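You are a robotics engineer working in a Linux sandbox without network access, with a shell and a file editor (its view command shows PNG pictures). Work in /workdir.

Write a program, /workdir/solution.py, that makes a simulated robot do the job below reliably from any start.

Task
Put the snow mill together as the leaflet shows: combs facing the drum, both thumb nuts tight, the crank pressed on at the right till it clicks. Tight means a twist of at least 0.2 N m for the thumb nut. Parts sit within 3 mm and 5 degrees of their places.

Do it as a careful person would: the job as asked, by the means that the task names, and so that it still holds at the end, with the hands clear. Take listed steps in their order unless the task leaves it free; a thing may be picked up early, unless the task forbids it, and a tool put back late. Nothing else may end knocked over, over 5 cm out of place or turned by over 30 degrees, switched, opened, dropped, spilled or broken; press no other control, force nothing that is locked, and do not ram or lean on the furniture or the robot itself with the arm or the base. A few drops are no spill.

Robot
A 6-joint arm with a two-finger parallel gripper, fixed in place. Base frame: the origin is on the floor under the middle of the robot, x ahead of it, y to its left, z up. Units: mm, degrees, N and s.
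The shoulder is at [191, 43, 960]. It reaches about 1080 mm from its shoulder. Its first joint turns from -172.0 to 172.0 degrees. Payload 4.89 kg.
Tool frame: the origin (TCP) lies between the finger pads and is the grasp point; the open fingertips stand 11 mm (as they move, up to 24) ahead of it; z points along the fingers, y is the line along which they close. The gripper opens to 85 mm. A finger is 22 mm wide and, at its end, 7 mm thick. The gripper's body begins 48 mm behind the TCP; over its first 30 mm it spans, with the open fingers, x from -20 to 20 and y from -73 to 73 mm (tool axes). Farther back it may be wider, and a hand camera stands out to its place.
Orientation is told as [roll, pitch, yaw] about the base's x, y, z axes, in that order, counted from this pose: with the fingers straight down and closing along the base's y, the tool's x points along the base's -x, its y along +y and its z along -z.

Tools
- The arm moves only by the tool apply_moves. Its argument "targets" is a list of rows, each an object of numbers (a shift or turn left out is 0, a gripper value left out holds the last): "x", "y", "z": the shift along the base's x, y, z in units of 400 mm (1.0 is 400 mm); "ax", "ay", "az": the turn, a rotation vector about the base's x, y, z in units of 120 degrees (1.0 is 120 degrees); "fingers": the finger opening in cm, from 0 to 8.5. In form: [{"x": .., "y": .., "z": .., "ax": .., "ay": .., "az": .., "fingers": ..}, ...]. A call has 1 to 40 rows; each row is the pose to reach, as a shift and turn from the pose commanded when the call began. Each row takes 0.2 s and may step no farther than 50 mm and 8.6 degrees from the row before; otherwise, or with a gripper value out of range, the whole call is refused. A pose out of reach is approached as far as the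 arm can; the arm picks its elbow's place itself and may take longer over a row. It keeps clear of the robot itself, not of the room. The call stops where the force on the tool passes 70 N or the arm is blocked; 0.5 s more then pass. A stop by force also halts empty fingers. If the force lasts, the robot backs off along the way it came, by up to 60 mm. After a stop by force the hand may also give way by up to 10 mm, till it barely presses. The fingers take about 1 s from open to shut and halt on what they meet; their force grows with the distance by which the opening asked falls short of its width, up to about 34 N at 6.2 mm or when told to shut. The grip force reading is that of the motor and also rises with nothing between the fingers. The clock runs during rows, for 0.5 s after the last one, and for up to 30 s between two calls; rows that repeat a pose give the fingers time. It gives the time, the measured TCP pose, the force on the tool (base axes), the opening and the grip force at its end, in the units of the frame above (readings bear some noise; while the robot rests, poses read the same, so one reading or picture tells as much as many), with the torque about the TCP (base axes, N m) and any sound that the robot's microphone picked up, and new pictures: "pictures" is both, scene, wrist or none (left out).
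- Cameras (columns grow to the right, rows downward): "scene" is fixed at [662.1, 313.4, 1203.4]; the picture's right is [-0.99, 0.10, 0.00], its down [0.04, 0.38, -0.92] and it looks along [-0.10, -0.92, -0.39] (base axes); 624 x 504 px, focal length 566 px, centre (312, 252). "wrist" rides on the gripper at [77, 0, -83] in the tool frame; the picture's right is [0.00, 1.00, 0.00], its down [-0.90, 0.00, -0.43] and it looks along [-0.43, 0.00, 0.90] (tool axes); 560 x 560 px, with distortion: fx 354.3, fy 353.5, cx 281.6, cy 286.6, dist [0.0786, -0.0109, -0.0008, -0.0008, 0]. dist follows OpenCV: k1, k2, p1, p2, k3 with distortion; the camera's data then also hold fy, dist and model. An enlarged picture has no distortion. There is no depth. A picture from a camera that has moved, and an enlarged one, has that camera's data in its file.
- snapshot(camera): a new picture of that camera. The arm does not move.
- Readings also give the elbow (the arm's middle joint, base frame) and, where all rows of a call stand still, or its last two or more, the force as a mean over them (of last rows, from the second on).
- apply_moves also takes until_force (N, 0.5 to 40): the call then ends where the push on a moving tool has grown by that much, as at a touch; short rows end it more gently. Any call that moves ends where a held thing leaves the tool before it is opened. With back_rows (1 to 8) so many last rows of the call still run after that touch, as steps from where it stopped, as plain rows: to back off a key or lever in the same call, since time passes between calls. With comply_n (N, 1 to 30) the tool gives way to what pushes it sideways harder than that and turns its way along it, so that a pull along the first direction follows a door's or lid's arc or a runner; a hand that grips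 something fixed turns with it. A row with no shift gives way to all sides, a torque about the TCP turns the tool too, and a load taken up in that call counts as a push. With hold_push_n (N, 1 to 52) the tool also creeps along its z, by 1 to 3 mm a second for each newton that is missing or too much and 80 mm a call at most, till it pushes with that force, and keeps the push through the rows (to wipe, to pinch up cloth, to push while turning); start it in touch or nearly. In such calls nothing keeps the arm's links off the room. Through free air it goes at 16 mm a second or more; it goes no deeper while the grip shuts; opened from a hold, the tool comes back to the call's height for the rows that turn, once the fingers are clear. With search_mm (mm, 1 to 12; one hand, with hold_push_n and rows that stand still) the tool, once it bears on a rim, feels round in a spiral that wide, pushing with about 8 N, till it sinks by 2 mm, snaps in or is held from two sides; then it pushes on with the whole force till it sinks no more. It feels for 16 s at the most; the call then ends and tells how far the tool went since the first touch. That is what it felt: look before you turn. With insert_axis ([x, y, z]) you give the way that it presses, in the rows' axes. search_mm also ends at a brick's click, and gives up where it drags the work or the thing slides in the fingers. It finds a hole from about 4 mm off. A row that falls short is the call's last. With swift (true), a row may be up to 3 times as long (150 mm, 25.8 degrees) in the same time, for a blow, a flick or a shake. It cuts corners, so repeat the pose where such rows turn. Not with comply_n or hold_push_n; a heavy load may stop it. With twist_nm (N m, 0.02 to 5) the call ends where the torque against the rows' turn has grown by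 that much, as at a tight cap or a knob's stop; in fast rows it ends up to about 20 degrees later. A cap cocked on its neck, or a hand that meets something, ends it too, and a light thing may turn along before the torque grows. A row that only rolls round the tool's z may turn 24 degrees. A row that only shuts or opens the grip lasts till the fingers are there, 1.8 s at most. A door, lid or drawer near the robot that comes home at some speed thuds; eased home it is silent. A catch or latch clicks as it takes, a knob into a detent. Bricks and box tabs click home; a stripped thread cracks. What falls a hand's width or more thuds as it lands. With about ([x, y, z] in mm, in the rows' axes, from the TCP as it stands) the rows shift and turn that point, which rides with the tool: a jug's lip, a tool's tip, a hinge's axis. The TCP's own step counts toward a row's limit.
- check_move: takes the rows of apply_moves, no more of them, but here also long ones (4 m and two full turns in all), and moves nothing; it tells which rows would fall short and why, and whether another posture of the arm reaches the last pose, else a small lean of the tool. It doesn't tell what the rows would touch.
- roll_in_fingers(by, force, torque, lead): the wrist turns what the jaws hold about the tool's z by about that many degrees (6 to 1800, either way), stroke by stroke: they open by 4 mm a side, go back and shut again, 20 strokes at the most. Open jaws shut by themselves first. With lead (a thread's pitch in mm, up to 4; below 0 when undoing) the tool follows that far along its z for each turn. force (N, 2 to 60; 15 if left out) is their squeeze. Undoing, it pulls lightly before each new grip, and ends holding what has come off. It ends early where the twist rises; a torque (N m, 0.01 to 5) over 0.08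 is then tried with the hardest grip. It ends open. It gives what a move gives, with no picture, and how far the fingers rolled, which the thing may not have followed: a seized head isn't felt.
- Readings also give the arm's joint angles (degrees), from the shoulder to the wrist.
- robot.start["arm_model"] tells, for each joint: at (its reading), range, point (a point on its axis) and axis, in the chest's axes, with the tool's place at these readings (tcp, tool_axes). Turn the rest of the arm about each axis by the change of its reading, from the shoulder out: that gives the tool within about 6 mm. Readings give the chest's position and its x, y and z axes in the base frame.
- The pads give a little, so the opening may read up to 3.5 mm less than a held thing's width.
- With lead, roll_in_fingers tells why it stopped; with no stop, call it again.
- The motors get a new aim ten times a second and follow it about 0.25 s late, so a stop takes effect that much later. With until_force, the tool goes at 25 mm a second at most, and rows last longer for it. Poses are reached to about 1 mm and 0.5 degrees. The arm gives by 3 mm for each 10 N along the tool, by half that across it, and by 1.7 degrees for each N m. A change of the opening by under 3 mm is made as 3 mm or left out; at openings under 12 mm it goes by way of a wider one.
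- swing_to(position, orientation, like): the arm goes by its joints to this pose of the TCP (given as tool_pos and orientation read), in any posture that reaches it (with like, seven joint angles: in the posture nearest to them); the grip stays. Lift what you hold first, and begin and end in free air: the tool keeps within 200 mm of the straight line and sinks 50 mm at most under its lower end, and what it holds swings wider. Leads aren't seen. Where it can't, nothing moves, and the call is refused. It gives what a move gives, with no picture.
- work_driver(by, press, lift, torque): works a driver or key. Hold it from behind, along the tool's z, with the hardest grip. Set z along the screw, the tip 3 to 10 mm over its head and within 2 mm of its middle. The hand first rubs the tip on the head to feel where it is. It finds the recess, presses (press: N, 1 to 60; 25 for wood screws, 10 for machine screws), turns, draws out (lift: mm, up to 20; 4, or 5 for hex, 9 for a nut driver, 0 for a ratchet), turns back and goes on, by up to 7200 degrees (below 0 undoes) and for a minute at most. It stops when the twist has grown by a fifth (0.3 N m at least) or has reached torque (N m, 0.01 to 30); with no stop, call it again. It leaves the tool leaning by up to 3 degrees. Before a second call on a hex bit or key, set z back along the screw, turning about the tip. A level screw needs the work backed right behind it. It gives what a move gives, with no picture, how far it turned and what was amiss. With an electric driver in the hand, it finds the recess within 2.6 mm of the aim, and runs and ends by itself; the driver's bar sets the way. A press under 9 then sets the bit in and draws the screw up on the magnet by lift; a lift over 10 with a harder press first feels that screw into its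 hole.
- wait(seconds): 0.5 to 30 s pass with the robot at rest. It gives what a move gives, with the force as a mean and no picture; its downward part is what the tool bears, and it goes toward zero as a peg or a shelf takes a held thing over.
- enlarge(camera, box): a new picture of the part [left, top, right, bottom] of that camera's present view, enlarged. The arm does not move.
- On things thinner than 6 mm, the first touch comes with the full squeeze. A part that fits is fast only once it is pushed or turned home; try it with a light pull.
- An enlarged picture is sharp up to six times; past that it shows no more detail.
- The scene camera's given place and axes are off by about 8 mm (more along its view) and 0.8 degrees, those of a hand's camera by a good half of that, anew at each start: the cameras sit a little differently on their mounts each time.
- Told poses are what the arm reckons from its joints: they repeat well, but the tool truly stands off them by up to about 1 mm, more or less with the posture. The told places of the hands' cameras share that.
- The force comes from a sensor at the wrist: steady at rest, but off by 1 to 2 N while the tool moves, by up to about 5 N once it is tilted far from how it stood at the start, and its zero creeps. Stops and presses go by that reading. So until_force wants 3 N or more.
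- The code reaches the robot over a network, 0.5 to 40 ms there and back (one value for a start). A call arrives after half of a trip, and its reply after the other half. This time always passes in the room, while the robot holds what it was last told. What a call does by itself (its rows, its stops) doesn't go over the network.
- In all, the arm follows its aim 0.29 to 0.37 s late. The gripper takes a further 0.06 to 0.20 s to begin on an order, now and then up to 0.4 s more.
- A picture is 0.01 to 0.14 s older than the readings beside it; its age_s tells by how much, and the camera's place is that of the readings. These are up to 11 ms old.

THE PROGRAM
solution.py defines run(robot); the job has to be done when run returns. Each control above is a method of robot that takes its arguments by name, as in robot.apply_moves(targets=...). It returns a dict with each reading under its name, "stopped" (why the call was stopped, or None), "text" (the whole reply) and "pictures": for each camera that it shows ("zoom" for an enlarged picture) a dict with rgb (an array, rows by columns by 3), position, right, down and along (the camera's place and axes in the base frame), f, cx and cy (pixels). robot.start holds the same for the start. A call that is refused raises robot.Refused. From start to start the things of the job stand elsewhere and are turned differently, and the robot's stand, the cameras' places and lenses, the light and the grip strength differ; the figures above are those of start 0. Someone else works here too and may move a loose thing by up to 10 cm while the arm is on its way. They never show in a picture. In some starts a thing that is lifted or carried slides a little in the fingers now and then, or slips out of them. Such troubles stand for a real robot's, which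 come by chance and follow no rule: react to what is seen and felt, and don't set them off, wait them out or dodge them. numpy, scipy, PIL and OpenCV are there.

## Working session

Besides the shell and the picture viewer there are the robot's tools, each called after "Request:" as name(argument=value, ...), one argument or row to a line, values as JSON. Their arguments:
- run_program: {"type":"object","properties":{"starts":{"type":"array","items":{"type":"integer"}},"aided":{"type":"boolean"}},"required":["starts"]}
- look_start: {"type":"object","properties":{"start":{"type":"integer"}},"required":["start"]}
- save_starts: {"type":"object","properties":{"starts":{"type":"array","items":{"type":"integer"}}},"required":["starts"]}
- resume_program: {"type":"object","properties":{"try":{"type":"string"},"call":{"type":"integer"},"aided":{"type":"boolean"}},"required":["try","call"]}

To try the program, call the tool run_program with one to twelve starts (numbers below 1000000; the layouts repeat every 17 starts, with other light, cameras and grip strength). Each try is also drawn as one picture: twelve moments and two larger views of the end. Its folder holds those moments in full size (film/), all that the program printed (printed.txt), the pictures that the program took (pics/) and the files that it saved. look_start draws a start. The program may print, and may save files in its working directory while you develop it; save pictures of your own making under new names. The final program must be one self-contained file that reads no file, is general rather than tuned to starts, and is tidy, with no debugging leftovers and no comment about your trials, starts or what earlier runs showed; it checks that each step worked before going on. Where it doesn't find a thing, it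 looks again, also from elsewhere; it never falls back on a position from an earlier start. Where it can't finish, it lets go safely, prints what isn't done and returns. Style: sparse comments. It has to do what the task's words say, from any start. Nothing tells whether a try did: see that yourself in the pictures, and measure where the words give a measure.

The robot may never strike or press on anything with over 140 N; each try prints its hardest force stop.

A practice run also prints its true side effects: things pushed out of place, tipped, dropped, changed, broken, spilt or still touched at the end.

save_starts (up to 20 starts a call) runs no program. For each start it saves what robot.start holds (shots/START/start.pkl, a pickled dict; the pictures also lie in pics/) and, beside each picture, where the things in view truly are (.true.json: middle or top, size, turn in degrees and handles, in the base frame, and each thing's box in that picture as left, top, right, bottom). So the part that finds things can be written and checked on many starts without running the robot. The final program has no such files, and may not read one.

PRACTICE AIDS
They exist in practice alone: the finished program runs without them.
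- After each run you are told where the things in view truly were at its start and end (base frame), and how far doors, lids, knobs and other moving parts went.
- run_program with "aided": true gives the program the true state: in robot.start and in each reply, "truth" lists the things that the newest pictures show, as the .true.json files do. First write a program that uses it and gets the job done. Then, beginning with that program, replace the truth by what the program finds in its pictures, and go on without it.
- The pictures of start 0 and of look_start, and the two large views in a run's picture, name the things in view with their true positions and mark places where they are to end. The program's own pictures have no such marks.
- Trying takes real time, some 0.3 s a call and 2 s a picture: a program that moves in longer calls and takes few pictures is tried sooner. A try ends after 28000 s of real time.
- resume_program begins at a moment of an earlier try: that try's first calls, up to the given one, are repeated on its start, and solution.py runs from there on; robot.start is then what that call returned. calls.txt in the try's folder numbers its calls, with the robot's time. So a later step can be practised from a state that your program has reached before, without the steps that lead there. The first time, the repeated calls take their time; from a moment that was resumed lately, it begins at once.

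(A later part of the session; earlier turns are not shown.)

```bash
cd /workdir; ls; ls src dev; wc -l src/*.py; diff -r /tmp/src_1745 src
```

```text
build.sh
dev
pics
runs
shots
solution.py
src
start0
v
dev:
cal.pkl
chk.py
common.py
crop.py
drop.py
drops.py
e1.py
e10.py
e11.py
e12.py
e13.py
e14.py
e15.py
e16.py
e17.py
e18.py
e19.py
e2.py
e20.py
e21.py
e3.py
e4.py
e5.py
e6.py
e7.py
e8.py
e9.py
ed.py
fake.py
fallen.py
fits.py
force.py
gather.py
hooks.py
hunt.py
m1.py
m2.py
m3.py
m4.py
m5.py
m6.py
meas.py
mill.pkl
mills.pkl
near.py
p1.py
p2.py
py
redrop.py
resume.py
routeplot.py
routes.py
s6.pkl
s7.pkl
sheet.py
show.py
spread.py
states.pkl
synth.py
t1.py
t10.py
t11.py
t12.py
t13.py
t14.py
t15.py
t16.py
t17.py
t18.py
t19.py
t2.py
t20.py
t21.py
t22.py
t23.py
t24.py
t25.py
t26.py
t27.py
t28.py
t3.py
t4.py
t5.py
t6.py
t7.py
t8.py
t9.py
tile.py
truth.py
u1.py
u2.py
u3.py
u4.py
u5.py
u6.py
xlib.py

src:
a_geom.py
b_models.py
c_vision.py
d_arm.py
d_kinds.py
e_bench.py
f_hands.py
g_job.py
   179 src/a_geom.py
   118 src/b_models.py
   338 src/c_vision.py
   187 src/d_arm.py
   117 src/d_kinds.py
   434 src/e_bench.py
   345 src/f_hands.py
   339 src/g_job.py
  2057 total
diff -r /tmp/src_1745/b_models.py src/b_models.py
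91a92
> NEXT_BENCH = Model([Prism([(115, 0), (280, 270), (450, 0)], -900, -370, 0)], 12.0)  # not ours to enter
diff -r /tmp/src_1745/e_bench.py src/e_bench.py
4a5,7
> WORKPLACE = (-450, 420), (-330, 230)  # x and y in the mill's frame
> 
> 
15c18
<         fixed = [(MILL, self.mill), (LEAFLET, self.leaflet)]
---
>         fixed = [(MILL, self.mill), (LEAFLET, self.leaflet), (NEXT_BENCH, self.mill)]
24a28,37
>     def slack(self):
>         """How far the held part can slide before it leaves the fingertips."""
>         points = carry(self.hold, self.held.kind.model.frame)
>         return fingertip(self.arm.width) - points[np.abs(points[:, 0]) < 12, 2].min(initial=fingertip(self.arm.width))
> 
>     def sagged(self):
>         """The load as it may hang after sliding in the fingers."""
>         return [(model, pose(z=self.slack() - 3, pitch=np.clip(-lever / 3.5, -15, 15)) @ hold)
>                 for model, hold in self.load() for lever in carry(hold, model.middle)[:1]]
> 
59c72
<         levels = {*(low + np.array([0, 15, 35])), *np.arange(low + 60, high - 10, 30), *(high + np.array([0, 12, 30]))}
---
>         levels = {*(low + np.array([0, 15, 35])), *np.arange(low + 60, high - 10, 30), *(high + np.array([0, 12, 26]))}
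86c99,100
<             return min(self.room(T, self.arm.width, things, load), self.height(T, self.arm.width, load))
---
>             below = [9 + clearance(model, T @ hold, *thing, 3) for model, hold in sagged for thing in things]
>             return min(self.room(T, self.arm.width, things, load), self.height(T, self.arm.width, load), *below)
112c126
<         start, things, load, tight = self.arm.tool, self.things(), self.load(), []
---
>         start, things, load, sagged, tight = self.arm.tool, self.things(), self.load(), self.sagged(), []
267,269c281,283
<     def review(self, views):
<         """Forgets the loose parts that these pictures no longer show in their places."""
<         for part in [p for p in self.parts if not p.seated]:
---
>     def review(self, views, parts=None, share=0.3):
>         """Forgets the loose parts that these pictures do not show in their places, if that share should show."""
>         for part in parts or [p for p in self.parts if not p.seated]:
271c285
<             if sum(Outline(view, model, part.pose, others).weights.sum() for view in views) > 0.3 * model.weights.sum():
---
>             if sum(Outline(v, model, part.pose, others).weights.sum() for v in views) > share * model.weights.sum():
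279,282c293,296
<         """Whether a part at this pose would be a new one, not a known thing or a picture in the leaflet."""
<         middle = carry(T, kind.model.middle)
<         x, y, _ = carry(inv(self.leaflet), middle)
<         if abs(x) < 230 and y > -8 or np.abs(carry(inv(self.mill), middle)[:2]).max() < 48:
---
>         """Whether a part at this pose would be a new one in the workplace, not a known thing or a leaflet's picture."""
>         (x, y), place = (carry(inv(origin) @ T, kind.model.middle)[:2] for origin in (self.leaflet, self.mill))
>         astray = np.any(place != np.clip(place, *np.transpose(WORKPLACE)))
>         if astray or abs(x) < 230 and y > -8 or np.abs(place).max() < 48:
330,332c344,346
<     def search(self, views, xs, ys):
<         """Adds the missing parts that these pictures show standing on a patch of the table."""
<         plan = None
---
>     def search(self, views):
>         """Adds the missing parts that these pictures show standing on the table. Gives the doubtful ones."""
>         plan, doubtful = None, []
335c349
<                 plan = TableMap(views, self.mill, xs, ys, self.things())
---
>                 plan = TableMap(views, self.mill, *WORKPLACE, self.things())
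339a354
>                         doubtful += self.parts[-1:] * (score < 1.3 * kind.sure)
341a357,367
>         return doubtful
> 
>     def take_stock(self, views):
>         """Searches the pictures, adding close ones of the doubtful finds, till no find is disproved."""
>         for _ in range(4):
>             doubtful = self.search(views)
>             for part in doubtful:
>                 views.append(self.inspect(part.kind.model, part.pose, self.things([part]), [25]))
>                 self.review(views[-1:], [part], 0.05)
>             if all(part in self.parts for part in doubtful):
>                 return
385c411
<         views, checked, patch = [], [], ((-450, 420), (-330, 230))
---
>         views, checked = [], []
392c418
<                 self.search(views, *patch)
---
>                 self.take_stock(views)
394c420
<                 self.hunt(views, *patch, checked)
---
>                 self.hunt(views, *WORKPLACE, checked)
diff -r /tmp/src_1745/f_hands.py src/f_hands.py
166,169c166,172
<         rock, swivel = {DRUMS: (0, 0), LIDS: (14, 12)}.get(self.held.kind, (14, 0))
<         search = pads @ grid((0, 8, 1), (2, 8, 1), (4, rock, 2), (5, swivel, 2)) @ inv(pads) @ T
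<         for guess, bonus in ((T, 1.12), (best_match([view], model, T, search, blur=0.7)[0], 1)):
<             U = refine([view], model, guess, [1, 0.4, 0.7, 0.6, rock / 7, 0.6], axes=pads)[0]
---
>         rock, swivel = {DRUMS: (0, 0), LIDS: (14, 12), DRAWERS: (24, 0)}.get(self.held.kind, (14, 0))
>         slides, guesses = grid((0, 8, 1), (2, 8, 1), (4, rock, 2), (5, swivel, 2)), [(T, 1.12)]
>         for depth, bonus in ((0, 1), (self.slack() - 8, 0.92)):
>             slid = pads @ pose(z=depth) @ inv(pads) @ T
>             guesses.append((best_match([view], model, slid, pads @ slides @ inv(pads) @ slid, blur=0.7)[0], bonus))
>         for guess, bonus in guesses:
>             U = refine([view], model, guess, [1, 0.4, 0.7, 0.6, min(2, rock), 0.6], axes=pads)[0]
```

```bash
cd /workdir; cat src/a_geom.py src/b_models.py src/d_kinds.py
```

```text
"""Assembles the snow mill. Lengths are in mm, angles in degrees, poses are 4x4 matrices."""
import collections
import functools
import itertools

import cv2
import numpy as np
from scipy import ndimage, optimize
from scipy.sparse import csgraph, csr_matrix
from scipy.spatial.distance import cdist
from scipy.spatial.transform import Rotation


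# ---------------------------------------------------------------- geometry

def pose(x=0.0, y=0.0, z=0.0, yaw=0.0, pitch=0.0, roll=0.0):
    T = np.eye(4)
    T[:3, :3] = Rotation.from_euler("xyz", [roll, pitch, yaw], degrees=True).as_matrix()
    T[:3, 3] = x, y, z
    return T


def twist(v):
    """Pose from a shift and a rotation vector."""
    T = np.eye(4)
    T[:3, :3] = cv2.Rodrigues(np.radians(np.asarray(v[3:6], float)))[0]
    T[:3, 3] = v[:3]
    return T


def untwist(T):
    return np.r_[T[:3, 3], Rotation.from_matrix(T[:3, :3]).as_rotvec(degrees=True)]


def inv(T):
    return np.linalg.inv(T)


def carry(T, points):
    return np.asarray(points, float) @ T[:3, :3].T + T[:3, 3]


def shifted(T, shift):
    T = T.copy()
    T[:3, 3] += shift
    return T


def unit(v):
    return v / np.maximum(np.linalg.norm(v, axis=-1, keepdims=True), 1e-9)


def cross(a, b):
    return np.array([a[1] * b[2] - a[2] * b[1], a[2] * b[0] - a[0] * b[2], a[0] * b[1] - a[1] * b[0]])


def wrap(angle):
    return (angle + 180.0) % 360.0 - 180.0


def heading(T):
    return np.degrees(np.arctan2(T[1, 0], T[0, 0]))


def raised(T, height):
    return shifted(T, [0, 0, height])


def gap(A, B):
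    """Distance and angle between two poses."""
    v = untwist(inv(A) @ B)
    return np.linalg.norm(v[:3]), np.linalg.norm(v[3:])


class Prism:
    """A convex outline drawn out along an axis. A hollow one is edges only, a clear one hides nothing."""

    def __init__(self, outline, low, high, axis=2, smooth=False, hollow=False, clear=False, weight=1.0):
        self.smooth, self.hollow, self.clear, self.weight = smooth, hollow, clear, weight
        o = np.array(outline, float)
        after = np.roll(o, -1, 0)
        if np.sum(o[:, 0] * after[:, 1] - o[:, 1] * after[:, 0]) < 0:
            o = o[::-1]
        axes = np.delete(np.eye(3), axis, 0)
        side = unit(np.roll(o, -1, 0) - o)
        low, high = sorted((low, high))
        self.up = np.eye(3)[axis]
        self.sides = np.c_[side[:, 1], -side[:, 0]] @ axes
        self.foot, self.top = o @ axes + self.up * low, o @ axes + self.up * high
        self.corners = np.vstack([self.foot, self.top])
        self.normals = np.vstack([self.sides, self.up, -self.up])
        self.offsets = np.r_[np.sum(self.sides * self.foot, 1), high, -low]

    def edges(self):
        """Each edge's ends, the normals of its faces, and whether it shows in outline only."""
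        for k in range(len(self.foot)):
            yield self.top[k], self.top[(k + 1) % len(self.foot)], self.sides[k], self.up, False
            if not self.hollow:
                yield self.foot[k], self.foot[(k + 1) % len(self.foot)], self.sides[k], -self.up, False
                yield self.foot[k], self.top[k], self.sides[k - 1], self.sides[k], self.smooth

    def distance(self, points):
        """A lower bound of each point's distance, negative inside."""
        return np.max(points @ self.normals.T - self.offsets, axis=1)


def box(x0, x1, y0, y1, z0, z1, **kind):
    return Prism([(x0, y0), (x1, y0), (x1, y1), (x0, y1)], z0, z1, **kind)


def rod(radius, low, high, at=(0, 0), axis=2, **kind):
    a = np.arange(24) * np.pi / 12
    return Prism(np.c_[np.cos(a), np.sin(a)] * radius * 1.005 + at, low, high, axis, smooth=True, **kind)


def bevelled(x0, x1, y0, y1, c):
    return [(x0 + c, y0), (x1 - c, y0), (x1, y0 + c), (x1, y1 - c),
            (x1 - c, y1), (x0 + c, y1), (x0, y1 - c), (x0, y0 + c)]


class Model:
    """A union of prisms, with points sampled along its edges."""

    def __init__(self, prisms, step=2.0):
        self.solids = [p for p in prisms if not p.hollow]
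        self.corners = np.vstack([p.corners for p in prisms])
        self.low, self.high = self.corners.min(0), self.corners.max(0)
        self.middle = (self.low + self.high) / 2
        self.radius = np.linalg.norm(self.corners - self.middle, axis=1).max()
        rows = []
        for prism in prisms:
            for a, b, n1, n2, soft in prism.edges():
                length = np.linalg.norm(b - a)
                count = max(1, int(length / step))
                at = (np.arange(count)[:, None] + 0.5) / count
                rest = np.r_[(b - a) / length, n1, n2, soft, prism.hollow, prism.weight * length / count]
                rows.append(np.c_[a + at * (b - a), np.tile(rest, (count, 1))])
        rows = np.vstack(rows)
        self.frame = np.vstack([rows[:, :3], self.corners, [s.corners.mean(0) for s in self.solids]])
        p, n1, n2 = rows[:, 0:3], rows[:, 6:9], rows[:, 9:12]
        filled = sum(self.distance(p + 0.2 * unit(d)) < 0 for d in (n1 - n2, n2 - n1, n1 + n2))
        rows = rows[((filled % 2 == 0) | (rows[:, 13] > 0)) & (rows[:, 14] > 0)]
        self.points, self.tangents, self.n1, self.n2 = (rows[:, k:k + 3] for k in (0, 3, 6, 9))
        self.soft, self.weights = rows[:, 12] > 0, rows[:, 14]

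    def distance(self, points):
        return np.min([s.distance(points) for s in self.solids], axis=0)

    def nearness(self, points, limit):
        """How near the points come, told up to the limit."""
        points = points[np.all((points > self.low - limit) & (points < self.high + limit), axis=1)]
        return min(limit, self.distance(points).min()) if len(points) else limit

    def hides(self, points, eye, slack=-0.12):
        """Which points are hidden from the eye, both in the model's frame."""
        hidden = np.zeros(len(points), bool)
        rays, reach = unit(eye - points), np.linalg.norm(eye - points, axis=1)
        for s in (s for s in self.solids if not s.clear):
            rate = rays @ s.normals.T
            t = (s.offsets + slack - points @ s.normals.T) / np.where(np.abs(rate) < 1e-9, 1e-9, rate)
            enter = np.where(rate <= -1e-9, t, 0).max(1)
            leave = np.where(rate > -1e-9, t, np.inf).min(1)
            hidden |= np.maximum(enter, 0) < np.minimum(leave, reach)
        return hidden

    def showing(self, eye):
        """Indices of the edge points that the eye sees."""
        rays = unit(eye - self.points)
        a, b = np.sum(rays * self.n1, 1), np.sum(rays * self.n2, 1)
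        index = np.flatnonzero(np.where(self.soft, a * b <= 0, np.maximum(a, b) > 0))
        return index[~self.hides(self.points[index], eye)]


def clearance(a, A, b, B, limit):
    """The room between two placed models, told up to the limit."""
    if np.linalg.norm(carry(A, a.middle) - carry(B, b.middle)) > a.radius + b.radius + limit:
        return limit
    T = inv(B) @ A
    return a.nearness(carry(inv(T), b.frame), b.nearness(carry(T, a.frame), limit))


# ---------------------------------------------------------------- the kit
# Each part is drawn as it sits in the mill: x to the right, y to the back, z up.

TABLE = 740.0
SIDES = (1, -1)
OPEN = 85.0
STUD = np.array([38.2, 78.4])


def mill_shape():
    parts = [box(-74, 74, -94, 63.8, 0, 5.8, weight=0.5), box(-46.7, 46.7, 44.7, 49.5, 5.8, 72, weight=0.5)]
    for s in SIDES:
        parts += [box(-40.2, 40.2, s * 34, s * 46, 70.7, 120), box(s * 40.2, s * 52.1, -46, 46, 70.7, 84),
                  box(s * 46.7, s * 53.7, -49.5, 49.5, 5.8, 72, weight=0.5),
                  box(s * 25.8, s * 50.7, s * 46, s * 90.5, 109.3, 120, weight=0.4),
                  rod(2.95, 120, 134.6, s * STUD), box(s * 41, s * 46, -62.1, 44.7, 60.7, 66.4, weight=0.5)]
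        for t in SIDES:
            parts += [box(s * 40.2, s * 52.1, t * 12.7, t * 46, 84, 120),
                      box(s * 36.2, s * 40.2, t * 24.6, t * 28.4, 70.7, 116.9, weight=0.3)]
    return Model(parts, 2.5)


def block_shape(height, groove_up):
    """A bearing or a keeper: an H that straddles the wall, with a groove for the shaft."""
    def level(outline):
        return [(y, z if groove_up else height - z) for y, z in outline]

    def wing(t, y):
        return [(t * 5.4, 0), (t * (y - 1), 0), (t * y, 1), (t * y, height - 1),
                (t * (y - 1), height), (t * 5.4, height)]

    floor = height - (5.25 if groove_up else 4.3)
    parts = [Prism(level([(-2.7, 0), (2.7, 0), (2.7, floor), (-2.7, floor)]), -9.6, 9.6, 0)]
    for t in SIDES:
        parts += [Prism(level([(t * 2.7, 0), (t * 5.4, 0), (t * 5.4, floor + 2.6), (t * 2.7, floor)]), -9.6, 9.6, 0),
                  Prism(wing(t, 12.1), -6.6, 6.6, 0)]
        parts += [Prism(wing(t, 16), s * 6.6, s * 9.6, 0) for s in SIDES]
    return Model(parts, 1.0)


def comb_shape():
    tooth = [(2, 0), (17, 0), (17, 19.9), (2, 35.9)]
    return Model([box(-39.5, 39.5, -2, 2, 0, 41), box(-12, 12, -2, 2, 41, 59.9)]
                 + [Prism(tooth, x - 2, x + 2, 0) for x in (-21, -7, 7, 21)], 1.5)


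def hopper_shape():
    parts = []
    for s in SIDES:
        parts += [box(-39, 39, s * 36.3, s * 39, 3.4, 49.7), box(s * 36.3, s * 39, -36.3, 36.3, 3.4, 49.7),
                  box(s * 36.3, s * 56.2, -46, 46, 0, 3.4), box(-36.3, 36.3, s * 36.3, s * 46, 0, 3.4),
                  box(s * 25.1, s * 51.2, s * 46, s * 91.3, 0, 3.4), rod(4, 0, 3.4, s * STUD, hollow=True)]
    return Model(parts, 2.5)


def drum_shape():
    return Model([rod(5, -59.4, 77.3, axis=0), rod(11, -35.5, 35.5, axis=0)]
                 + [rod(16.5, x - 2, x + 2, axis=0, weight=0.15) for x in (-28, -14, 0, 14, 28)], 1.5)


def rest_shape():
    parts = [box(-56, 56, -20, 20, 0, 5)]
    for s in SIDES:
        parts += [box(s * 41.3, s * 51.1, -6.2, 6.2, 5, 28)]
        parts += [box(s * 41.3, s * 51.1, t * 6.2, t * 18, 5, 35) for t in SIDES]
    return Model(parts)


MILL = mill_shape()
TOWER = Model(MILL.solids[1:], 20)
BEARING = block_shape(16.0, True)
KEEPER = block_shape(19.4, False)
COMB = comb_shape()
HOPPER = hopper_shape()
DRUM = drum_shape()
REST = rest_shape()
DRAWER = Model([Prism(bevelled(-44, 44, -44, 44, 4), 0, 51.6, smooth=True),
                Prism(bevelled(-41.2, 41.2, -41.2, 41.2, 3), 0, 51.6, hollow=True),
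                box(-6, 6, -63.6, -44, 13.3, 44.8, weight=0.6)], 2.5)
DRAWER_WALLS = Model([box(-44, 44, s * 41.2, s * 44, 0, 51.6) for s in SIDES]
                     + [box(s * 41.2, s * 44, -44, 44, 0, 51.6) for s in SIDES] + DRAWER.solids[1:], 2.5)
SCREEN = Model([box(-44.4, 44.4, -44.4, 44.4, 0, 2.7), box(-19.9, 19.9, -54.5, -44.4, 0, 2.7),
                box(-5.6, 5.6, -68.5, -48.6, 0, 21.7, weight=0.5)], 2.5)
NUT = Model([rod(13.6, 5.8, 19), rod(8, 0, 5.8, weight=0), rod(3.3, 0, 19, hollow=True, weight=2)], 1.0)
LID = Model([box(-41, 41, -41, 41, 8.4, 11), box(-35, 35, -35, 35, 0, 8.4, weight=0.3),
             rod(10.8, 11, 31.5, weight=0.5)], 2.5)
CRANK = Model([rod(11, 0, 23, axis=0), box(17.1, 22.1, 0, 71.8, -6.8, 6.8),
               rod(10.9, 29, 56.5, (64.6, 0), 0, weight=0.4), rod(6.5, 22.1, 59.5, (64.6, 0), 0, weight=0)], 1.5)
LEAFLET = Model([Prism([(0, 0), (164.5, 262.5), (165.5, 262), (1, -0.5)], -209.5, 209.5, 0)], 6.0)
NEXT_BENCH = Model([Prism([(115, 0), (280, 270), (450, 0)], -900, -370, 0)], 12.0)  # not ours to enter


def fingertip(width):
    """How far the fingertips stand ahead of the TCP at this opening."""
    return np.sqrt(57.15 ** 2 - (width / 2 - 5.25) ** 2) - 32.9


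@functools.lru_cache(maxsize=None)
def gripper_shape(width):
    y, tip = width / 2, fingertip(width)
    elbow = (58 + 0.14 * width, -68 - 0.27 * width)
    pad = [(-11, tip - 37.5), (11, tip - 37.5), (11, tip - 2.7), (8.5, tip), (-8.5, tip), (-11, tip - 2.7)]
    parts = [box(-20, 20, -42, 42, -100, -48, weight=0), rod(39, -200, -100, weight=0),
             box(-58, -30, -15, 15, -126, -81, weight=0),
             Prism([(38, -135), (98, -116), (88, -82), (64, -93), (38, -118)], -15, 15, 1, weight=0, clear=True)]
    for s in SIDES:
        link = [(y - 1, tip - 37.5), (y + 16, tip - 36), (y + 33, tip - 46), (elbow[0] + 6, elbow[1]),
                (elbow[0], elbow[1] - 8), (8, -80)]
        parts += [Prism(pad, s * y, s * (y + 6.6), 1),
                  box(-8, 8, s * (y + 6.6), s * (y + 13.5), tip - 38, tip - 6.5, weight=0),
                  Prism([(s * a, b) for a, b in link], -19.5, 19.5, 0, weight=0)]
    return Model(parts, 3.0)


def gripper(width):
    return gripper_shape(round(min(float(width), OPEN) * 5) / 5)


# ---------------------------------------------------------------- parts and grasps

# hold: the part's pose in the tool frame
Grasp = collections.namedtuple("Grasp", "hold width cost")
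ROUND = 45, 65, 90, 115, 135, 160, 180


def turns(step, axis="yaw"):
    return [pose(**{axis: angle}) for angle in range(0, 360, step)]


def pinch(at, width, depths, yaw=0.0, leans=range(0, 43, 6), cost=0.0, flipped=0.0):
    """Grasps from above that close along y turned by yaw, the fingertips so deep past the given point."""
    return [Grasp(inv(pose(*at, yaw + flip) @ pose(pitch=lean) @ DOWN @ pose(z=depth - fingertip(width))), width,
                  cost + extra + 1.5 * rank)
            for rank, depth in enumerate(depths) for flip, extra in ((0, 0), (180, flipped))
            for lean in sorted({*leans, *(-a for a in leans)})]


def resting(model, *attitudes):
    """The poses of a model that lies on the table at each (pitch, roll)."""
    poses = [pose(pitch=pitch, roll=roll) for pitch, roll in attitudes]
    return [raised(T, -carry(T, model.corners)[:, 2].min()) for T in poses]


def all_round(model):
    """Poses of a model that touches the table, at attitudes close enough for a search."""
    step = np.clip(640 / model.radius, 12, 22)
    return resting(model, *((pitch, roll) for pitch in np.arange(-84, 85, step)
                            for roll in np.arange(0, 360, step / np.cos(np.radians(pitch)))))


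def top_and_bottom(height, leans):
    """Grasps that close on the top and the bottom of a part that lies on its side."""
    return [g._replace(hold=g.hold @ pose(roll=90)) for g in pinch((0, -height / 2, 0), height, [3], 0, leans, 10)]


def block_grasps(height):
    """Grasps that turn a fallen bearing or keeper over, or take one by its end where room is short."""
    return (pinch((0, 0, height / 2), 19.2, [3, 0], 90, ROUND, 9) + pinch((0, 0, height / 2), 32, [3, 0], 0, ROUND, 9)
            + top_and_bottom(height, (0, 25, 65, 90)) + pinch((0, 15, height / 2), 19.2, [3], 90, range(0, 25, 6), 16))


def crank_grasps(side):
    """Grasps over a crank's length and by its hub, arm or knob, as it lies on one side or the other."""
    grasps = (pinch((12, side * 30.6, 0), 82.8, [4.5], 180, [0], flipped=20)
              + pinch((3.5, 0, 0), 22, [5], 180, (0, 10), 12) + pinch((19.6, side * 32, 0), 5, [5], 90, (0, 12), 12)
              + pinch((43, side * 64.6, 0), 21.8, [4], 180, (0, 12, 24), 30))
    return [g._replace(hold=g.hold @ pose(roll=90 - 90 * side)) for g in grasps]


class Kind:
    """A sort of part. Twins are the turns that leave it the same, mimics those that nearly do.
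    Fallen are the other ways it can lie flat, from the nearest to upright on, leaning those that are askew.
    Its mark is the piece that tells it from look-alikes, by its colour or by its outline beside the body."""

    def __init__(self, name, model, count, grasps=(), twins=(np.eye(4),), mimics=(), period=360,
                 lying=np.eye(4), fallen=(), leaning=(), mark=None, body=None, colour=None, sure=0.4):
        self.name, self.model, self.count, self.grasps = name, model, count, grasps
        self.twins, self.mimics, self.period = twins, mimics, period
        self.lying, self.attitudes, self.leaning = lying, (lying, *fallen), leaning
        self.mark, self.body, self.colour, self.sure = mark or model, body, colour, sure

    def marked(self, views, T, others):
        """1 if the pictures show the mark of such a part at this pose, down to 0.5 if they do not."""
        if self.colour:
            return np.interp(self.colour(*colours(views, self.mark, T, others)), (0.05, 0.3), (0.5, 1))
        if self.body:
            _, score = best_match(views, self.mark, T, T[None], [*others, (self.body, T)], 0.8)
            return np.interp(score, (0.1, 0.3), (0.5, 1))
        return 1.0


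class Part:
    def __init__(self, kind, T):
        self.kind, self.pose, self.seated = kind, T, False


HOPPERS = Kind("hopper", HOPPER, 1, pinch((0, 0, 40), 78, [8], 90) + pinch((0, 0, 40), 78, [8], cost=1),
               turns(180), period=180, sure=0.5)
LIDS = Kind("lid", LID, 1, [g for yaw in range(0, 90, 15) for g in pinch((0, 0, 22), 21.6, [6], yaw)],
            turns(90), period=90, mark=Model(LID.solids[2:]), colour=dark, sure=0.62)
DRAWERS = Kind("drawer", DRAWER, 1,
               pinch((0, -57.5, 33), 12, [12, 6], -90, flipped=20)
               + pinch((0, -63, 36), 12, [6], -90, cost=3, flipped=20)
               + [g for yaw in (90, 180, 270)
                  for g in pinch(carry(pose(yaw=yaw), (0, -42.6, 45)), 2.8, [9], yaw, (0, 12, 24, 36), 15)],
               mimics=turns(90)[1:], mark=Model(DRAWER.solids[1:]), body=Model(DRAWER.solids[:1]), sure=0.55)
SCREENS = Kind("screen", SCREEN, 1, pinch((0, -58.5, 13), 11.2, [8, 5], -90, flipped=20), mimics=turns(90)[1:],
               mark=Model(SCREEN.solids[2:]), colour=dark, sure=0.55)
RESTS = Kind("drum rest", REST, 1, twins=turns(180), period=180, sure=0.42)
DRUMS = Kind("drum", DRUM, 1, pinch((0, 0, 0), 71, [-5.7], 90, [0]), turns(12, "roll"), turns(180)[1:],
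             leaning=[pose(z=z, pitch=a) for z, a in ((40, 0), (28, 15), (28, -15), (48, 30), (48, -30))],
             lying=pose(z=17), mark=Model([rod(5, 59, 77, axis=0)]), colour=brassy, sure=0.3)
CRANKS = Kind("crank", CRANK, 1, crank_grasps(1) + crank_grasps(-1),
              lying=pose(z=10.6, pitch=-2.35, roll=-1.1), fallen=[pose(z=10.6, pitch=-2.35, roll=181.1)],
              mark=Model(CRANK.solids[2:3]), colour=dark, sure=0.44)
COMBS = Kind("comb", COMB, 2,
             pinch((0, 0, 55), 4, [4, 1], 0, (0, 10, 20))
             + pinch((0, 10.5, 14), 46, [0], 90, (45, 65, 90, 115), 9)
             + pinch((0, 0, 25), 79, [4], 90, (45, 55, 85, 110), 9),
             mimics=turns(180)[1:], fallen=resting(COMB, (0, 90), (0, -110.6), (0, -90)),
             leaning=resting(COMB, (0, 62), (0, 112), (0, -62)), sure=0.4)
NUTS = Kind("thumb nut", NUT, 2,
            pinch((0, 0, 15), 27.2, [4], 0, (0, 4, 8, 16, 30)) + pinch((0, 0, 12.4), 27.2, [4, -1.5], 0, ROUND, 9)
            + top_and_bottom(19, [0]),
            turns(15), period=8, fallen=[pose(z=12.6, roll=90), pose(z=19, roll=180)],
            leaning=[pose(z=4.9, roll=45.3)], colour=brassy, sure=0.58)
BEARINGS = Kind("bearing", BEARING, 2,
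                pinch((0, 0, 9), 19.2, [4, 1], 90) + pinch((0, 0, 9), 32, [4, 1], cost=5) + block_grasps(16),
                turns(180), period=180, fallen=resting(BEARING, (90, 0), (0, 90), (0, 180)), colour=brassy, sure=0.42)
KEEPERS = Kind("keeper", KEEPER, 2,
               pinch((0, 0, 15), 19.2, [1, 0], 90) + pinch((0, 0, 15), 32, [4], cost=5) + block_grasps(19.4),
               turns(180), period=180, fallen=resting(KEEPER, (90, 0), (0, 90), (0, 180)), colour=dark, sure=0.38)
KINDS = HOPPERS, LIDS, DRAWERS, SCREENS, RESTS, DRUMS, CRANKS, COMBS, NUTS, BEARINGS, KEEPERS
```

```bash
cd /workdir; cat src/e_bench.py
```

```text
# ---------------------------------------------------------------- the bench

WORKPLACE = (-450, 420), (-330, 230)  # x and y in the mill's frame


class Bench:
    """What stands where, and how to move and look around without touching it."""

    def __init__(self, robot):
        self.robot, self.arm = robot, Arm(robot)
        self.kin = self.arm.kin
        self.mill = self.leaflet = self.ground = self.held = self.hold = None
        self.parts = []

    def things(self, without=()):
        fixed = [(MILL, self.mill), (LEAFLET, self.leaflet), (NEXT_BENCH, self.mill)]
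        loose = [(p.kind.model, p.pose) for p in self.parts if p is not self.held and p not in without]
        return [(model, T) for model, T in fixed + loose if T is not None]

    def table(self):
        return TABLE if self.mill is None else self.mill[2, 3]

    def load(self):
        return [(self.held.kind.model, self.hold)] if self.held else []

    def slack(self):
        """How far the held part can slide before it leaves the fingertips."""
        points = carry(self.hold, self.held.kind.model.frame)
        return fingertip(self.arm.width) - points[np.abs(points[:, 0]) < 12, 2].min(initial=fingertip(self.arm.width))

    def sagged(self):
        """The load as it may hang after sliding in the fingers."""
        return [(model, pose(z=self.slack() - 3, pitch=np.clip(-lever / 3.5, -15, 15)) @ hold)
                for model, hold in self.load() for lever in carry(hold, model.middle)[:1]]

    def room(self, tool, width, things, load=(), limit=12.0):
        """The least room around the hand, its load and the arm's links."""
        balls, least = self.kin.links(tool), limit
        for model, T in [(gripper(width), tool)] + [(model, tool @ hold) for model, hold in load]:
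            for other, O in things:
                least = clearance(model, T, other, O, least)
        for other, O in things:
            least = other.nearness(carry(inv(O), balls), least + 50) - 50
        return min(least, balls[:, 2].min() - self.table() - 50)

    def height(self, tool, width, load=()):
        """How far the hand and its load are over the table."""
        return min(carry(tool @ hold, model.corners)[:, 2].min()
                   for model, hold in [(gripper(width), np.eye(4)), *load]) - self.table()

    def harm(self, tools):
        """How bad a fall of the load from each of these poses would be: from high up, onto something, off the table."""
        model = self.held.kind.model
        points = np.array([carry(T @ self.hold, model.frame[::1 + len(model.frame) // 60]) for T in tools])
        harm = 1 + ((points[..., 2].min(1) - self.table()) / 55) ** 2
        for other, O in self.things():
            local = carry(inv(O), points * [1, 1, 0] + [0, 0, O[2, 3]])
            distance = np.linalg.norm(local - np.clip(local, other.low, other.high), axis=2).min(1)
            harm += np.interp(distance, *(((0, 60), (8, 0)) if other is MILL else ((0, 25), (5, 0))))
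        middles = carry(inv(self.mill), points.mean(1))[:, :2]
        inside = [cv2.pointPolygonTest(self.ground, p, True) for p in middles]
        over_tub = np.interp(np.abs(middles).max(1), (40, 55), (25, 0))
        return harm + over_tub + np.interp(inside, (-45, -10, 50), (40, 4, 0))

    def low_way(self, start, goal, clear):
        """The stops of the least harmful way for a load over a lattice, or None. clear(A, B) tells if a leg is free."""
        a, b = self.kin.split(start), self.kin.split(goal)
        ahead, (low, high) = (b - a)[:3] * [1, 1, 0], sorted((a[2], b[2]))
        count, across = int(np.linalg.norm(ahead) // 45) + 1, 45 * unit(cross(ahead, UP))
        levels = {*(low + np.array([0, 15, 35])), *np.arange(low + 60, high - 10, 30), *(high + np.array([0, 12, 26]))}
        stops = [start, goal]
        for share in np.arange(-2, count + 3) / count:
            middle = self.kin.join(np.r_[a[:3] + share * ahead, (a + np.clip(share, 0, 1) * (b - a))[3:]])
            stops += [shifted(middle, side * across + [0, 0, z - a[2]]) for side in range(-4, 5) for z in levels]
        places, harm = np.array(stops)[:, :3, 3], self.harm(stops)
        lengths = cdist(places, places)
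        costs = csr_matrix((lengths + 1) * (harm + harm[:, None]) * (lengths < 80))
        free = functools.lru_cache(None)(lambda j, k: clear(stops[j], stops[k]))
        for _ in range(300):
            before, chain = csgraph.dijkstra(costs, indices=1, return_predecessors=True)[1], [0]
            while chain[-1] > 1 or len(chain) == 1:
                chain.append(before[chain[-1]])
            if chain[-1] != 1:
                break
            blocked = [k for k in chain[1:-1] if not free(k, k)]
            legs = [] if blocked else [(j, k) for j, k in zip(chain, chain[1:]) if not free(j, k)]
            if not blocked and not legs:
                return [self.kin.nearest(stops[k]) for k in chain[1:-1]]
            costs.data[np.isin(costs.indices, blocked)] = np.inf
            for j, k in legs:
                costs[j, k] = costs[k, j] = np.inf
        return None

    def routes(self, goal):
        """Ways to the goal: low, straight, over the top or round about; those that keep well clear come first."""
        def room(T):
            below = [9 + clearance(model, T @ hold, *thing, 3) for model, hold in sagged for thing in things]
            return min(self.room(T, self.arm.width, things, load), self.height(T, self.arm.width, load), *below)

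        def leg(A, B):
            return [self.kin.nearest(T) for T in self.kin.line(A, B, 13, 5)]

        def spare(poses, enough):
            """The least room on the way. Right over either end it need not be more than at that end."""
            least = 12.0
            for T in poses:
                free = room(T) if self.kin.reaches(T, 0) else 0
                if not any(free > own - 1 and np.hypot(*(T - E)[:2, 3]) < 10 and gap(T, E)[1] < 3 for E, own in ends):
                    least = min(least, free)
                if least < enough:
                    break
            return least

        def detours():
            if load and np.hypot(*(goal - start)[:2, 3]) > 40:
                yield self.low_way(start, goal, lambda A, B: spare(leg(A, B), 11.9) > 11.9) or ()
            yield ()
            for rise in (0, 15, 30, 50, 80, 130, 190, 260):
                yield [shifted(T, [0, 0, max(start[2, 3], goal[2, 3]) + rise - T[2, 3]]) for T in (start, goal)]
            for shifts in np.random.default_rng(0).uniform((-140, -140, 0), (140, 140, 160), (150, 2, 3)):
                if max((least for least, _ in tight), default=0) < 2.5:
                    yield [self.kin.nearest(shifted(T, shift)) for T, shift in zip((start, goal), shifts)]

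        start, things, load, sagged, tight = self.arm.tool, self.things(), self.load(), self.sagged(), []
        ends, stride = [(T, room(T)) for T in (start, goal)], 2 if load else 3
        for between in detours():
            stops = [start, *between, goal]
            legs = [leg(A, B) for A, B in zip(stops, stops[1:]) if sum(gap(A, B)) > 0.5]
            path = [T for poses in legs for T in poses[:-1][stride - 1::stride] + poses[-1:]] or [goal]
            least = spare(itertools.chain(*legs), 1.5)
            if least > 11.9:
                yield path
            elif least >= 1.5:
                tight.append((least, path))
        yield from (path for _, path in sorted(tight, key=lambda t: -t[0]))

    def travel(self, goal):
        for path in self.routes(goal):
            if self.arm.can_pass(path):
                return self.arm.go(*path, step=44)
        raise Failed("no clear way for the hand")

    def outlooks(self, point, distance, slant=0.0, roll=None):
        """Tool poses from which the hand camera sees this point, those nearest the slant and the wrist's roll first."""
        roll, options = self.kin.solve(self.arm.tool).roll if roll is None else roll, []
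        for lean, yaw, share in itertools.product((25.5, 13, 0, -15), range(0, 360, 15), (1.0, 0.8)):
            turned = pose(yaw=yaw, pitch=lean) @ DOWN
            T = shifted(turned, point - carry(turned @ self.arm.mount, [0, 0, distance * share]))
            if self.kin.reaches(T, 6) and np.hypot(*(T[:3, 3] - self.kin.foot)[:2]) > 430:
                cost = abs(25.5 - lean - slant) * 6 + abs(self.kin.solve(T).roll - roll) * 0.3 + (1 - share) * 400
                options.append((cost, T))
        things = self.things()
        for _, T in sorted(options, key=lambda o: o[0]):
            if self.room(T, self.arm.width, things, self.load(), 25) >= 25:
                yield T

    def look_at(self, point, reach, distance, slant=0.0, roll=None):
        """A picture of the table within reach of a point, or None if the arm cannot get one."""
        for T in itertools.islice(self.outlooks(point, distance, slant, roll), 4):
            try:
                self.travel(T)
            except Failed:
                continue
            return self.picture(point + reach * np.array([[1, 0, 0], [-1, 0, 0], [0, 1, 0], [0, -1, 0]])
                                @ pose(yaw=heading(T))[:3, :3].T)
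        return None

    def picture(self, points=None):
        self.arm.rest()
        return self.arm.picture(points)

    def close_up(self, model, T, margin=10.0):
        return self.picture(carry(T, list(itertools.product(*zip(model.low - margin, model.high + margin)))))

    def in_sight(self, model, T, others, tool):
        """The length of a model's edges that the hand camera would see from this pose."""
        camera = tool @ self.arm.mount
        index = model.showing(carry(inv(T), camera[:3, 3]))
        points = carry(T, model.points[index])
        local = carry(inv(camera), points)
        seen = np.abs(local[:, :2]).max(1) < 0.7 * local[:, 2]
        for other, O in [*others, (gripper(self.arm.width), tool)]:
            seen[seen] = ~other.hides(carry(inv(O), points[seen]), carry(inv(O), camera[:3, 3]), 0.2)
        return model.weights[index][seen].sum()

    def inspect(self, model, T, others, slants=()):
        """A close picture of a placed model: from elsewhere if slants are given or too little of it shows from here."""
        if slants or self.in_sight(model, T, others, self.arm.tool) < 70:
            tools = [U for slant in slants or (0, 35)
                     for U in itertools.islice(self.outlooks(carry(T, model.middle), 210, slant), 24)
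                     if gap(U, self.arm.tool)[1] > 25]
            if tools:
                self.travel(max(tools, key=lambda U: self.in_sight(model, T, others, U)))
        return self.close_up(model, T)

    def scene(self):
        picture = self.robot.snapshot(camera="scene")["pictures"]["scene"]
        camera = pose(*picture["position"])
        camera[:3, :3] = np.c_[picture["right"], picture["down"], picture["along"]]
        return View(picture, camera)

    def spot_mill(self, view):
        """The mill's rough pose from the teal patches of a picture, or None."""
        patches = cv2.morphologyEx(np.uint8(teal(view.rgb)), cv2.MORPH_OPEN, np.ones((5, 5)))
        _, _, stats, centres = cv2.connectedComponentsWithStats(patches)
        spots, found = [], [(0.45, None)]
        for area, centre in zip(stats[1:, 4], centres[1:]):
            ray = view.camera[:3, :3] @ np.r_[(centre - view.centre) / view.f, 1]
            depth = (TABLE + 65 - view.camera[2, 3]) / min(ray[2], -1e-3)
            spot = view.camera[:3, 3] + depth * ray
            if np.hypot(*spot[:2]) < 1150:
                spots.append((area * depth ** 2, *spot[:2]))
        for _, x, y in sorted(spots, reverse=True)[:2]:
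            plan = TableMap([view], pose(x, y, TABLE), (-150, 150), (-150, 150))
            for T, flip in itertools.product(plan.find(MILL, np.eye(4), 180, 4), (0, 180)):
                T = T @ pose(yaw=flip)
                T = best_match([view], MILL, T, T @ grid((0, 6, 2), (1, 6, 2), (2, 8, 4), (5, 3, 1.5)), blur=1.5)[0]
                T, support = refine([view], MILL, T, [5, 5, 5, 0.1, 0.1, 3], reaches=(3, 2, 1))
                facing = T[:2, 1] @ T[:2, 3] > 0
                found.append((support + 0.08 * facing, T))
        return max(found, key=lambda f: f[0])[1]

    def spot_leaflet(self, views):
        T, mill = self.mill @ pose(0, 185), [(MILL, self.mill)]
        outlines = [Outline(view, LEAFLET, T, hand=False, border=-5000) for view in views]
        for search, blur in ((grid((0, 200, 10), (1, 100, 6), (5, 12, 2)), 4),
                             (grid((0, 10, 2), (1, 6, 1), (5, 2, 0.5)), 1)):
            T = (T @ search)[np.argmax(sum(o.match(T @ search, blur) for o in outlines))]
        self.leaflet = refine(views, LEAFLET, T, [4, 4, 1, 0.3, 0.1, 1], mill, (4, 2))[0]

    def find_mill(self):
        """Spots the mill with the room's camera or by looking round, and then from above."""
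        while self.kin.solve(self.arm.tool).swing < MAST_SWING + 3:
            axis = pose(*self.kin.foot)
            self.arm.go(axis @ pose(yaw=4) @ inv(axis) @ self.arm.tool)
        points = (carry(pose(yaw=swing), [780, 0, TABLE]) for swing in (-45, -20, -70, 10, 45, 75))
        for view in itertools.chain([self.scene()], (self.look_at(point, 380, 520) for point in points)):
            self.mill = self.spot_mill(view) if view else None
            if self.mill is not None:
                break
        else:
            raise Failed("the mill is not in sight")
        self.spot_leaflet([view])
        for slant in (0, 15, 25):
            near = self.look_at(carry(self.mill, [0, 0, 60]), 230, 330, slant)
            mill = self.spot_mill(near) if near else None
            if mill is not None:
                self.mill = mill
                return self.spot_leaflet([view, near])

    def calibrate(self):
        arm, views, pads = self.arm, [], []
        facing = self.kin.solve(shifted(DOWN, self.mill[:3, 3]))
        outline = carry(self.mill, list(itertools.product((-55, 55), (-75, 75), (70, 135))))
        for roll, height in ((150, 175), (100, 250), (45, 175), (-45, 175), (-80, 250), (-135, 175)):
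            T = shifted(pose(yaw=facing.roll - roll) @ DOWN, carry(self.mill, [0, 0, height]))
            self.travel(self.kin.nearest(T))
            views.append(self.picture(outline))
        self.travel(self.kin.nearest(shifted(arm.tool, self.mill[:3, :3] @ [0, -130, 20])))
        for width in (24, 50, OPEN):
            arm.grip(width)
            tips = itertools.product((-14, 14), (-width / 2 - 12, width / 2 + 12), (-22, 26))
            pads.append(self.picture(carry(arm.tool, list(tips))))
        mill, mount, support = calibration(views, pads, self.mill, arm.mount)
        trace("CAL", untwist(mill), untwist(inv(MOUNT) @ mount), support)
        if support < 0.6:
            raise Failed("the pictures of the mill do not agree")
        self.mill, arm.mount = mill, mount

    def weigh(self, kind, T, views, others, reach=2.0):
        """The pose near T of a part that lies on the table, and how well the pictures bear it out."""
        search = grid((0, reach, 1), (1, reach, 1), (5, 2 + reach, 2))
        T, score = best_match(views, kind.model, T, around(kind.model, T, search), others, 0.8)
        if score < kind.sure / 2:
            return T, score / 2
        T = refine(views, kind.model, T, [1.5, 1.5, 0.3, 0.05, 0.05, 3], others, (1.5, 0.8, 0.4, 0.2))[0]
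        return T, best_match(views, kind.model, T, T[None], others)[1]

    def review(self, views, parts=None, share=0.3):
        """Forgets the loose parts that these pictures do not show in their places, if that share should show."""
        for part in parts or [p for p in self.parts if not p.seated]:
            model, others = part.kind.model, self.things([part])
            if sum(Outline(v, model, part.pose, others).weights.sum() for v in views) > share * model.weights.sum():
                T, score = self.weigh(part.kind, part.pose, views, others)
                trace("  review", part.kind.name, round(score, 2), untwist(inv(part.pose) @ T))
                part.pose = T
                if score < 0.85 * part.kind.sure:
                    self.parts.remove(part)

    def fits_in(self, kind, T):
        """Whether a part at this pose would be a new one in the workplace, not a known thing or a leaflet's picture."""
        (x, y), place = (carry(inv(origin) @ T, kind.model.middle)[:2] for origin in (self.leaflet, self.mill))
        astray = np.any(place != np.clip(place, *np.transpose(WORKPLACE)))
        if astray or abs(x) < 230 and y > -8 or np.abs(place).max() < 48:
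            return False
        return all(clearance(kind.model, T, other, O, 0) > (-1.5 if other in (kind.model, MILL) else -4)
                   and (other is not kind.model or apart(other, T, O) > 14)
                   for other, O in self.things())

    def candidates(self, kind, views, plan, lyings, batch, askew=0, near=None):
        """The places where these pictures may show a part, as (score, pose), the best first.
        So many of them are also tried askew; close to the pose near, any attitude is."""
        def weigh(T, reach=2.0):
            T, score = self.weigh(kind, T, views, known, reach)
            if score > kind.sure / 2:
                seen = sum(Outline(view, model, T, known).weights.sum() for view in views if view.shows(model, T))
                score *= kind.marked(views, T, known)
                score *= min(1, seen / model.weights[model.showing(carry(inv(T), T[:3, 3] + [3, 2, 900]))].sum())
            return score, T

        def best_first(found):
            return sorted(found, key=lambda f: -f[0])

        def close(poses):
            return [T for T in poses if near is None or apart(model, T, near) < 60]

        model, known, tumbled = kind.model, self.things(), []
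        guesses = [T for lying in lyings
                   for T in plan.find(model, lying, kind.period if lying is kind.lying else 360, batch.stop)[batch]]
        if kind is DRUMS:
            guesses += [p.pose @ pose(z=33) @ flip for p in self.parts if p.kind is RESTS for flip in turns(180)]
        if near is not None:
            guesses.append(near)
            tumbled = close(T for lying in all_round(model) for T in plan.find(model, lying, 360, 3))
            tumbled.sort(key=lambda T: -best_match(views, model, T, T[None], known, 0.8)[1])
        found = best_first(map(weigh, close(guesses)))
        found = best_first(found + [weigh(T @ turn, 4) for _, T in found[:3] for turn in kind.mimics if T[2, 2] > 0.9])
        if askew and found and model.radius < 30:
            x, y, _ = carry(found[0][1], model.middle)
            found = best_first(found + [weigh(placed(model, lying, x, y, self.table(), yaw), 4)
                                        for lying in lyings for yaw in range(0, 360, 15)])
        for T in [T for _, T in found[:askew]] + tumbled[:askew]:
            score, T = weigh(propped(views, model, T, known), 0)
            if carry(T, model.corners)[:, 2].min() > self.table() - 2.5:
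                found.append((0.88 * score, T))
        trace("  search", kind.name, len(views), np.array([(s, T[2, 2]) for s, T in best_first(found)[:5]]).T); trace()
        return best_first(found)

    def missing(self):
        return [kind for kind in KINDS if sum(p.kind is kind for p in self.parts) < kind.count]

    def search(self, views):
        """Adds the missing parts that these pictures show standing on the table. Gives the doubtful ones."""
        plan, doubtful = None, []
        for kind in self.missing():
            if plan is None or kind in (COMBS, NUTS):
                plan = TableMap(views, self.mill, *WORKPLACE, self.things())
            for batch in (slice(24), slice(24, 160)):
                for score, T in self.candidates(kind, views, plan, [kind.lying], batch):
                    if score > kind.sure and kind in self.missing() and self.fits_in(kind, T):
                        self.parts.append(Part(kind, T))
                        doubtful += self.parts[-1:] * (score < 1.3 * kind.sure)
                if kind not in self.missing():
                    break
        return doubtful

    def take_stock(self, views):
        """Searches the pictures, adding close ones of the doubtful finds, till no find is disproved."""
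        for _ in range(4):
            doubtful = self.search(views)
            for part in doubtful:
                views.append(self.inspect(part.kind.model, part.pose, self.things([part]), [25]))
                self.review(views[-1:], [part], 0.05)
            if all(part in self.parts for part in doubtful):
                return

    def seek(self, kind, views, xs, ys, count, askew, near=None):
        """Where on a patch these pictures may show a missing part, lying in any way, as (score, pose)."""
        if not views:
            return []
        covers = [(TOWER if model is MILL else model, T) for model, T in self.things() if model is not REST]
        plan, lyings = TableMap(views, self.mill, xs, ys, covers), (*kind.attitudes, *kind.leaning)
        return [(score, T) for score, T in self.candidates(kind, views, plan, lyings, slice(count), askew, near)
                if score > 0.5 * kind.sure and self.fits_in(kind, T)]

    def leads(self, kind, views, xs, ys):
        """Rough poses for a missing part, first where the pictures show something that is not accounted for."""
        clumps = [self.mill @ placed(kind.model, kind.lying, x, y, 0, 0)
                  for x, y in TableMap(views, self.mill, xs, ys, self.things()).clumps()
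                  if self.ground is not None and cv2.pointPolygonTest(self.ground, (x, y), True) > -25][:2]
        poses = [T for _, T in self.seek(kind, views, xs, ys, 40, 3)] + clumps
        trace("  clumps", [carry(inv(self.mill), T[:3, 3]).round() for T in clumps])
        return sorted(poses, key=lambda T: all(apart(kind.model, T, U) > 35 for U in clumps))

    def hunt(self, views, xs, ys, checked):
        """Looks closely at the places of a patch where a missing part may lie, but for those checked before."""
        for kind in self.missing():
            model, best, surest, limit = kind.model, None, 0.85 * kind.sure, len(checked) + 4
            for T in self.leads(kind, views, xs, ys):
                if surest > 1.25 * kind.sure or len(checked) == limit:
                    break
                if all(other is not kind or apart(model, T, U) > 35 for other, U in checked):
                    checked.append((kind, T))
                    close = self.circle(carry(T, model.middle), model.radius + 45)
                    x, y, _ = carry(inv(self.mill) @ T, model.middle)
                    for score, U in self.seek(kind, close, (x - 110, x + 110), (y - 110, y + 110), 10, 5, T):
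                        if score > surest:
                            best, surest = U, score
            if best is not None:
                self.parts.append(Part(kind, best))

    def circle(self, point, reach):
        """Close pictures of a point from above and from three sides."""
        return list(filter(None, (self.look_at(point, reach, 220, slant, roll)
                                  for slant, roll in ((0, None), (25, -110), (25, 0), (25, 110)))))

    def survey(self, fallen=False):
        """Looks over the table, from above and then from other sides, till all parts are found."""
        views, checked = [], []
        for slant, shift in ((0, 0), (25, 50), (35, -50)):
            for x, y in ((0, -170), (-260, -170), (-260, 60), (0, 70), (240, 60), (240, -170)):
                views += filter(None, [self.look_at(carry(self.mill, [x + shift, y, 10]), 190, 340, slant)])
            self.spot_leaflet(views)
            self.review(views)
            if not fallen:
                self.take_stock(views)
            if fallen or slant:
                self.hunt(views, *WORKPLACE, checked)
            if not self.missing():
                return

    def find_again(self, point):
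        """Looks what has changed around a point, and then, for what is missing, all over the table."""
        views, checked, (x, y, _) = [], [], carry(inv(self.mill), point)
        for shots in (((0, 0, 0), (25, 0, -40)), ((0, 70, 30), (0, -70, 30))):
            for slant, dx, dy in shots:
                views += filter(None, [self.look_at(carry(self.mill, [x + dx, y + dy, 10]), 170, 300, slant)])
            self.review(views)
            self.hunt(views, (x - 190, x + 190), (y - 190, y + 190), checked)
            if not self.missing():
                return
        self.survey(True)
```

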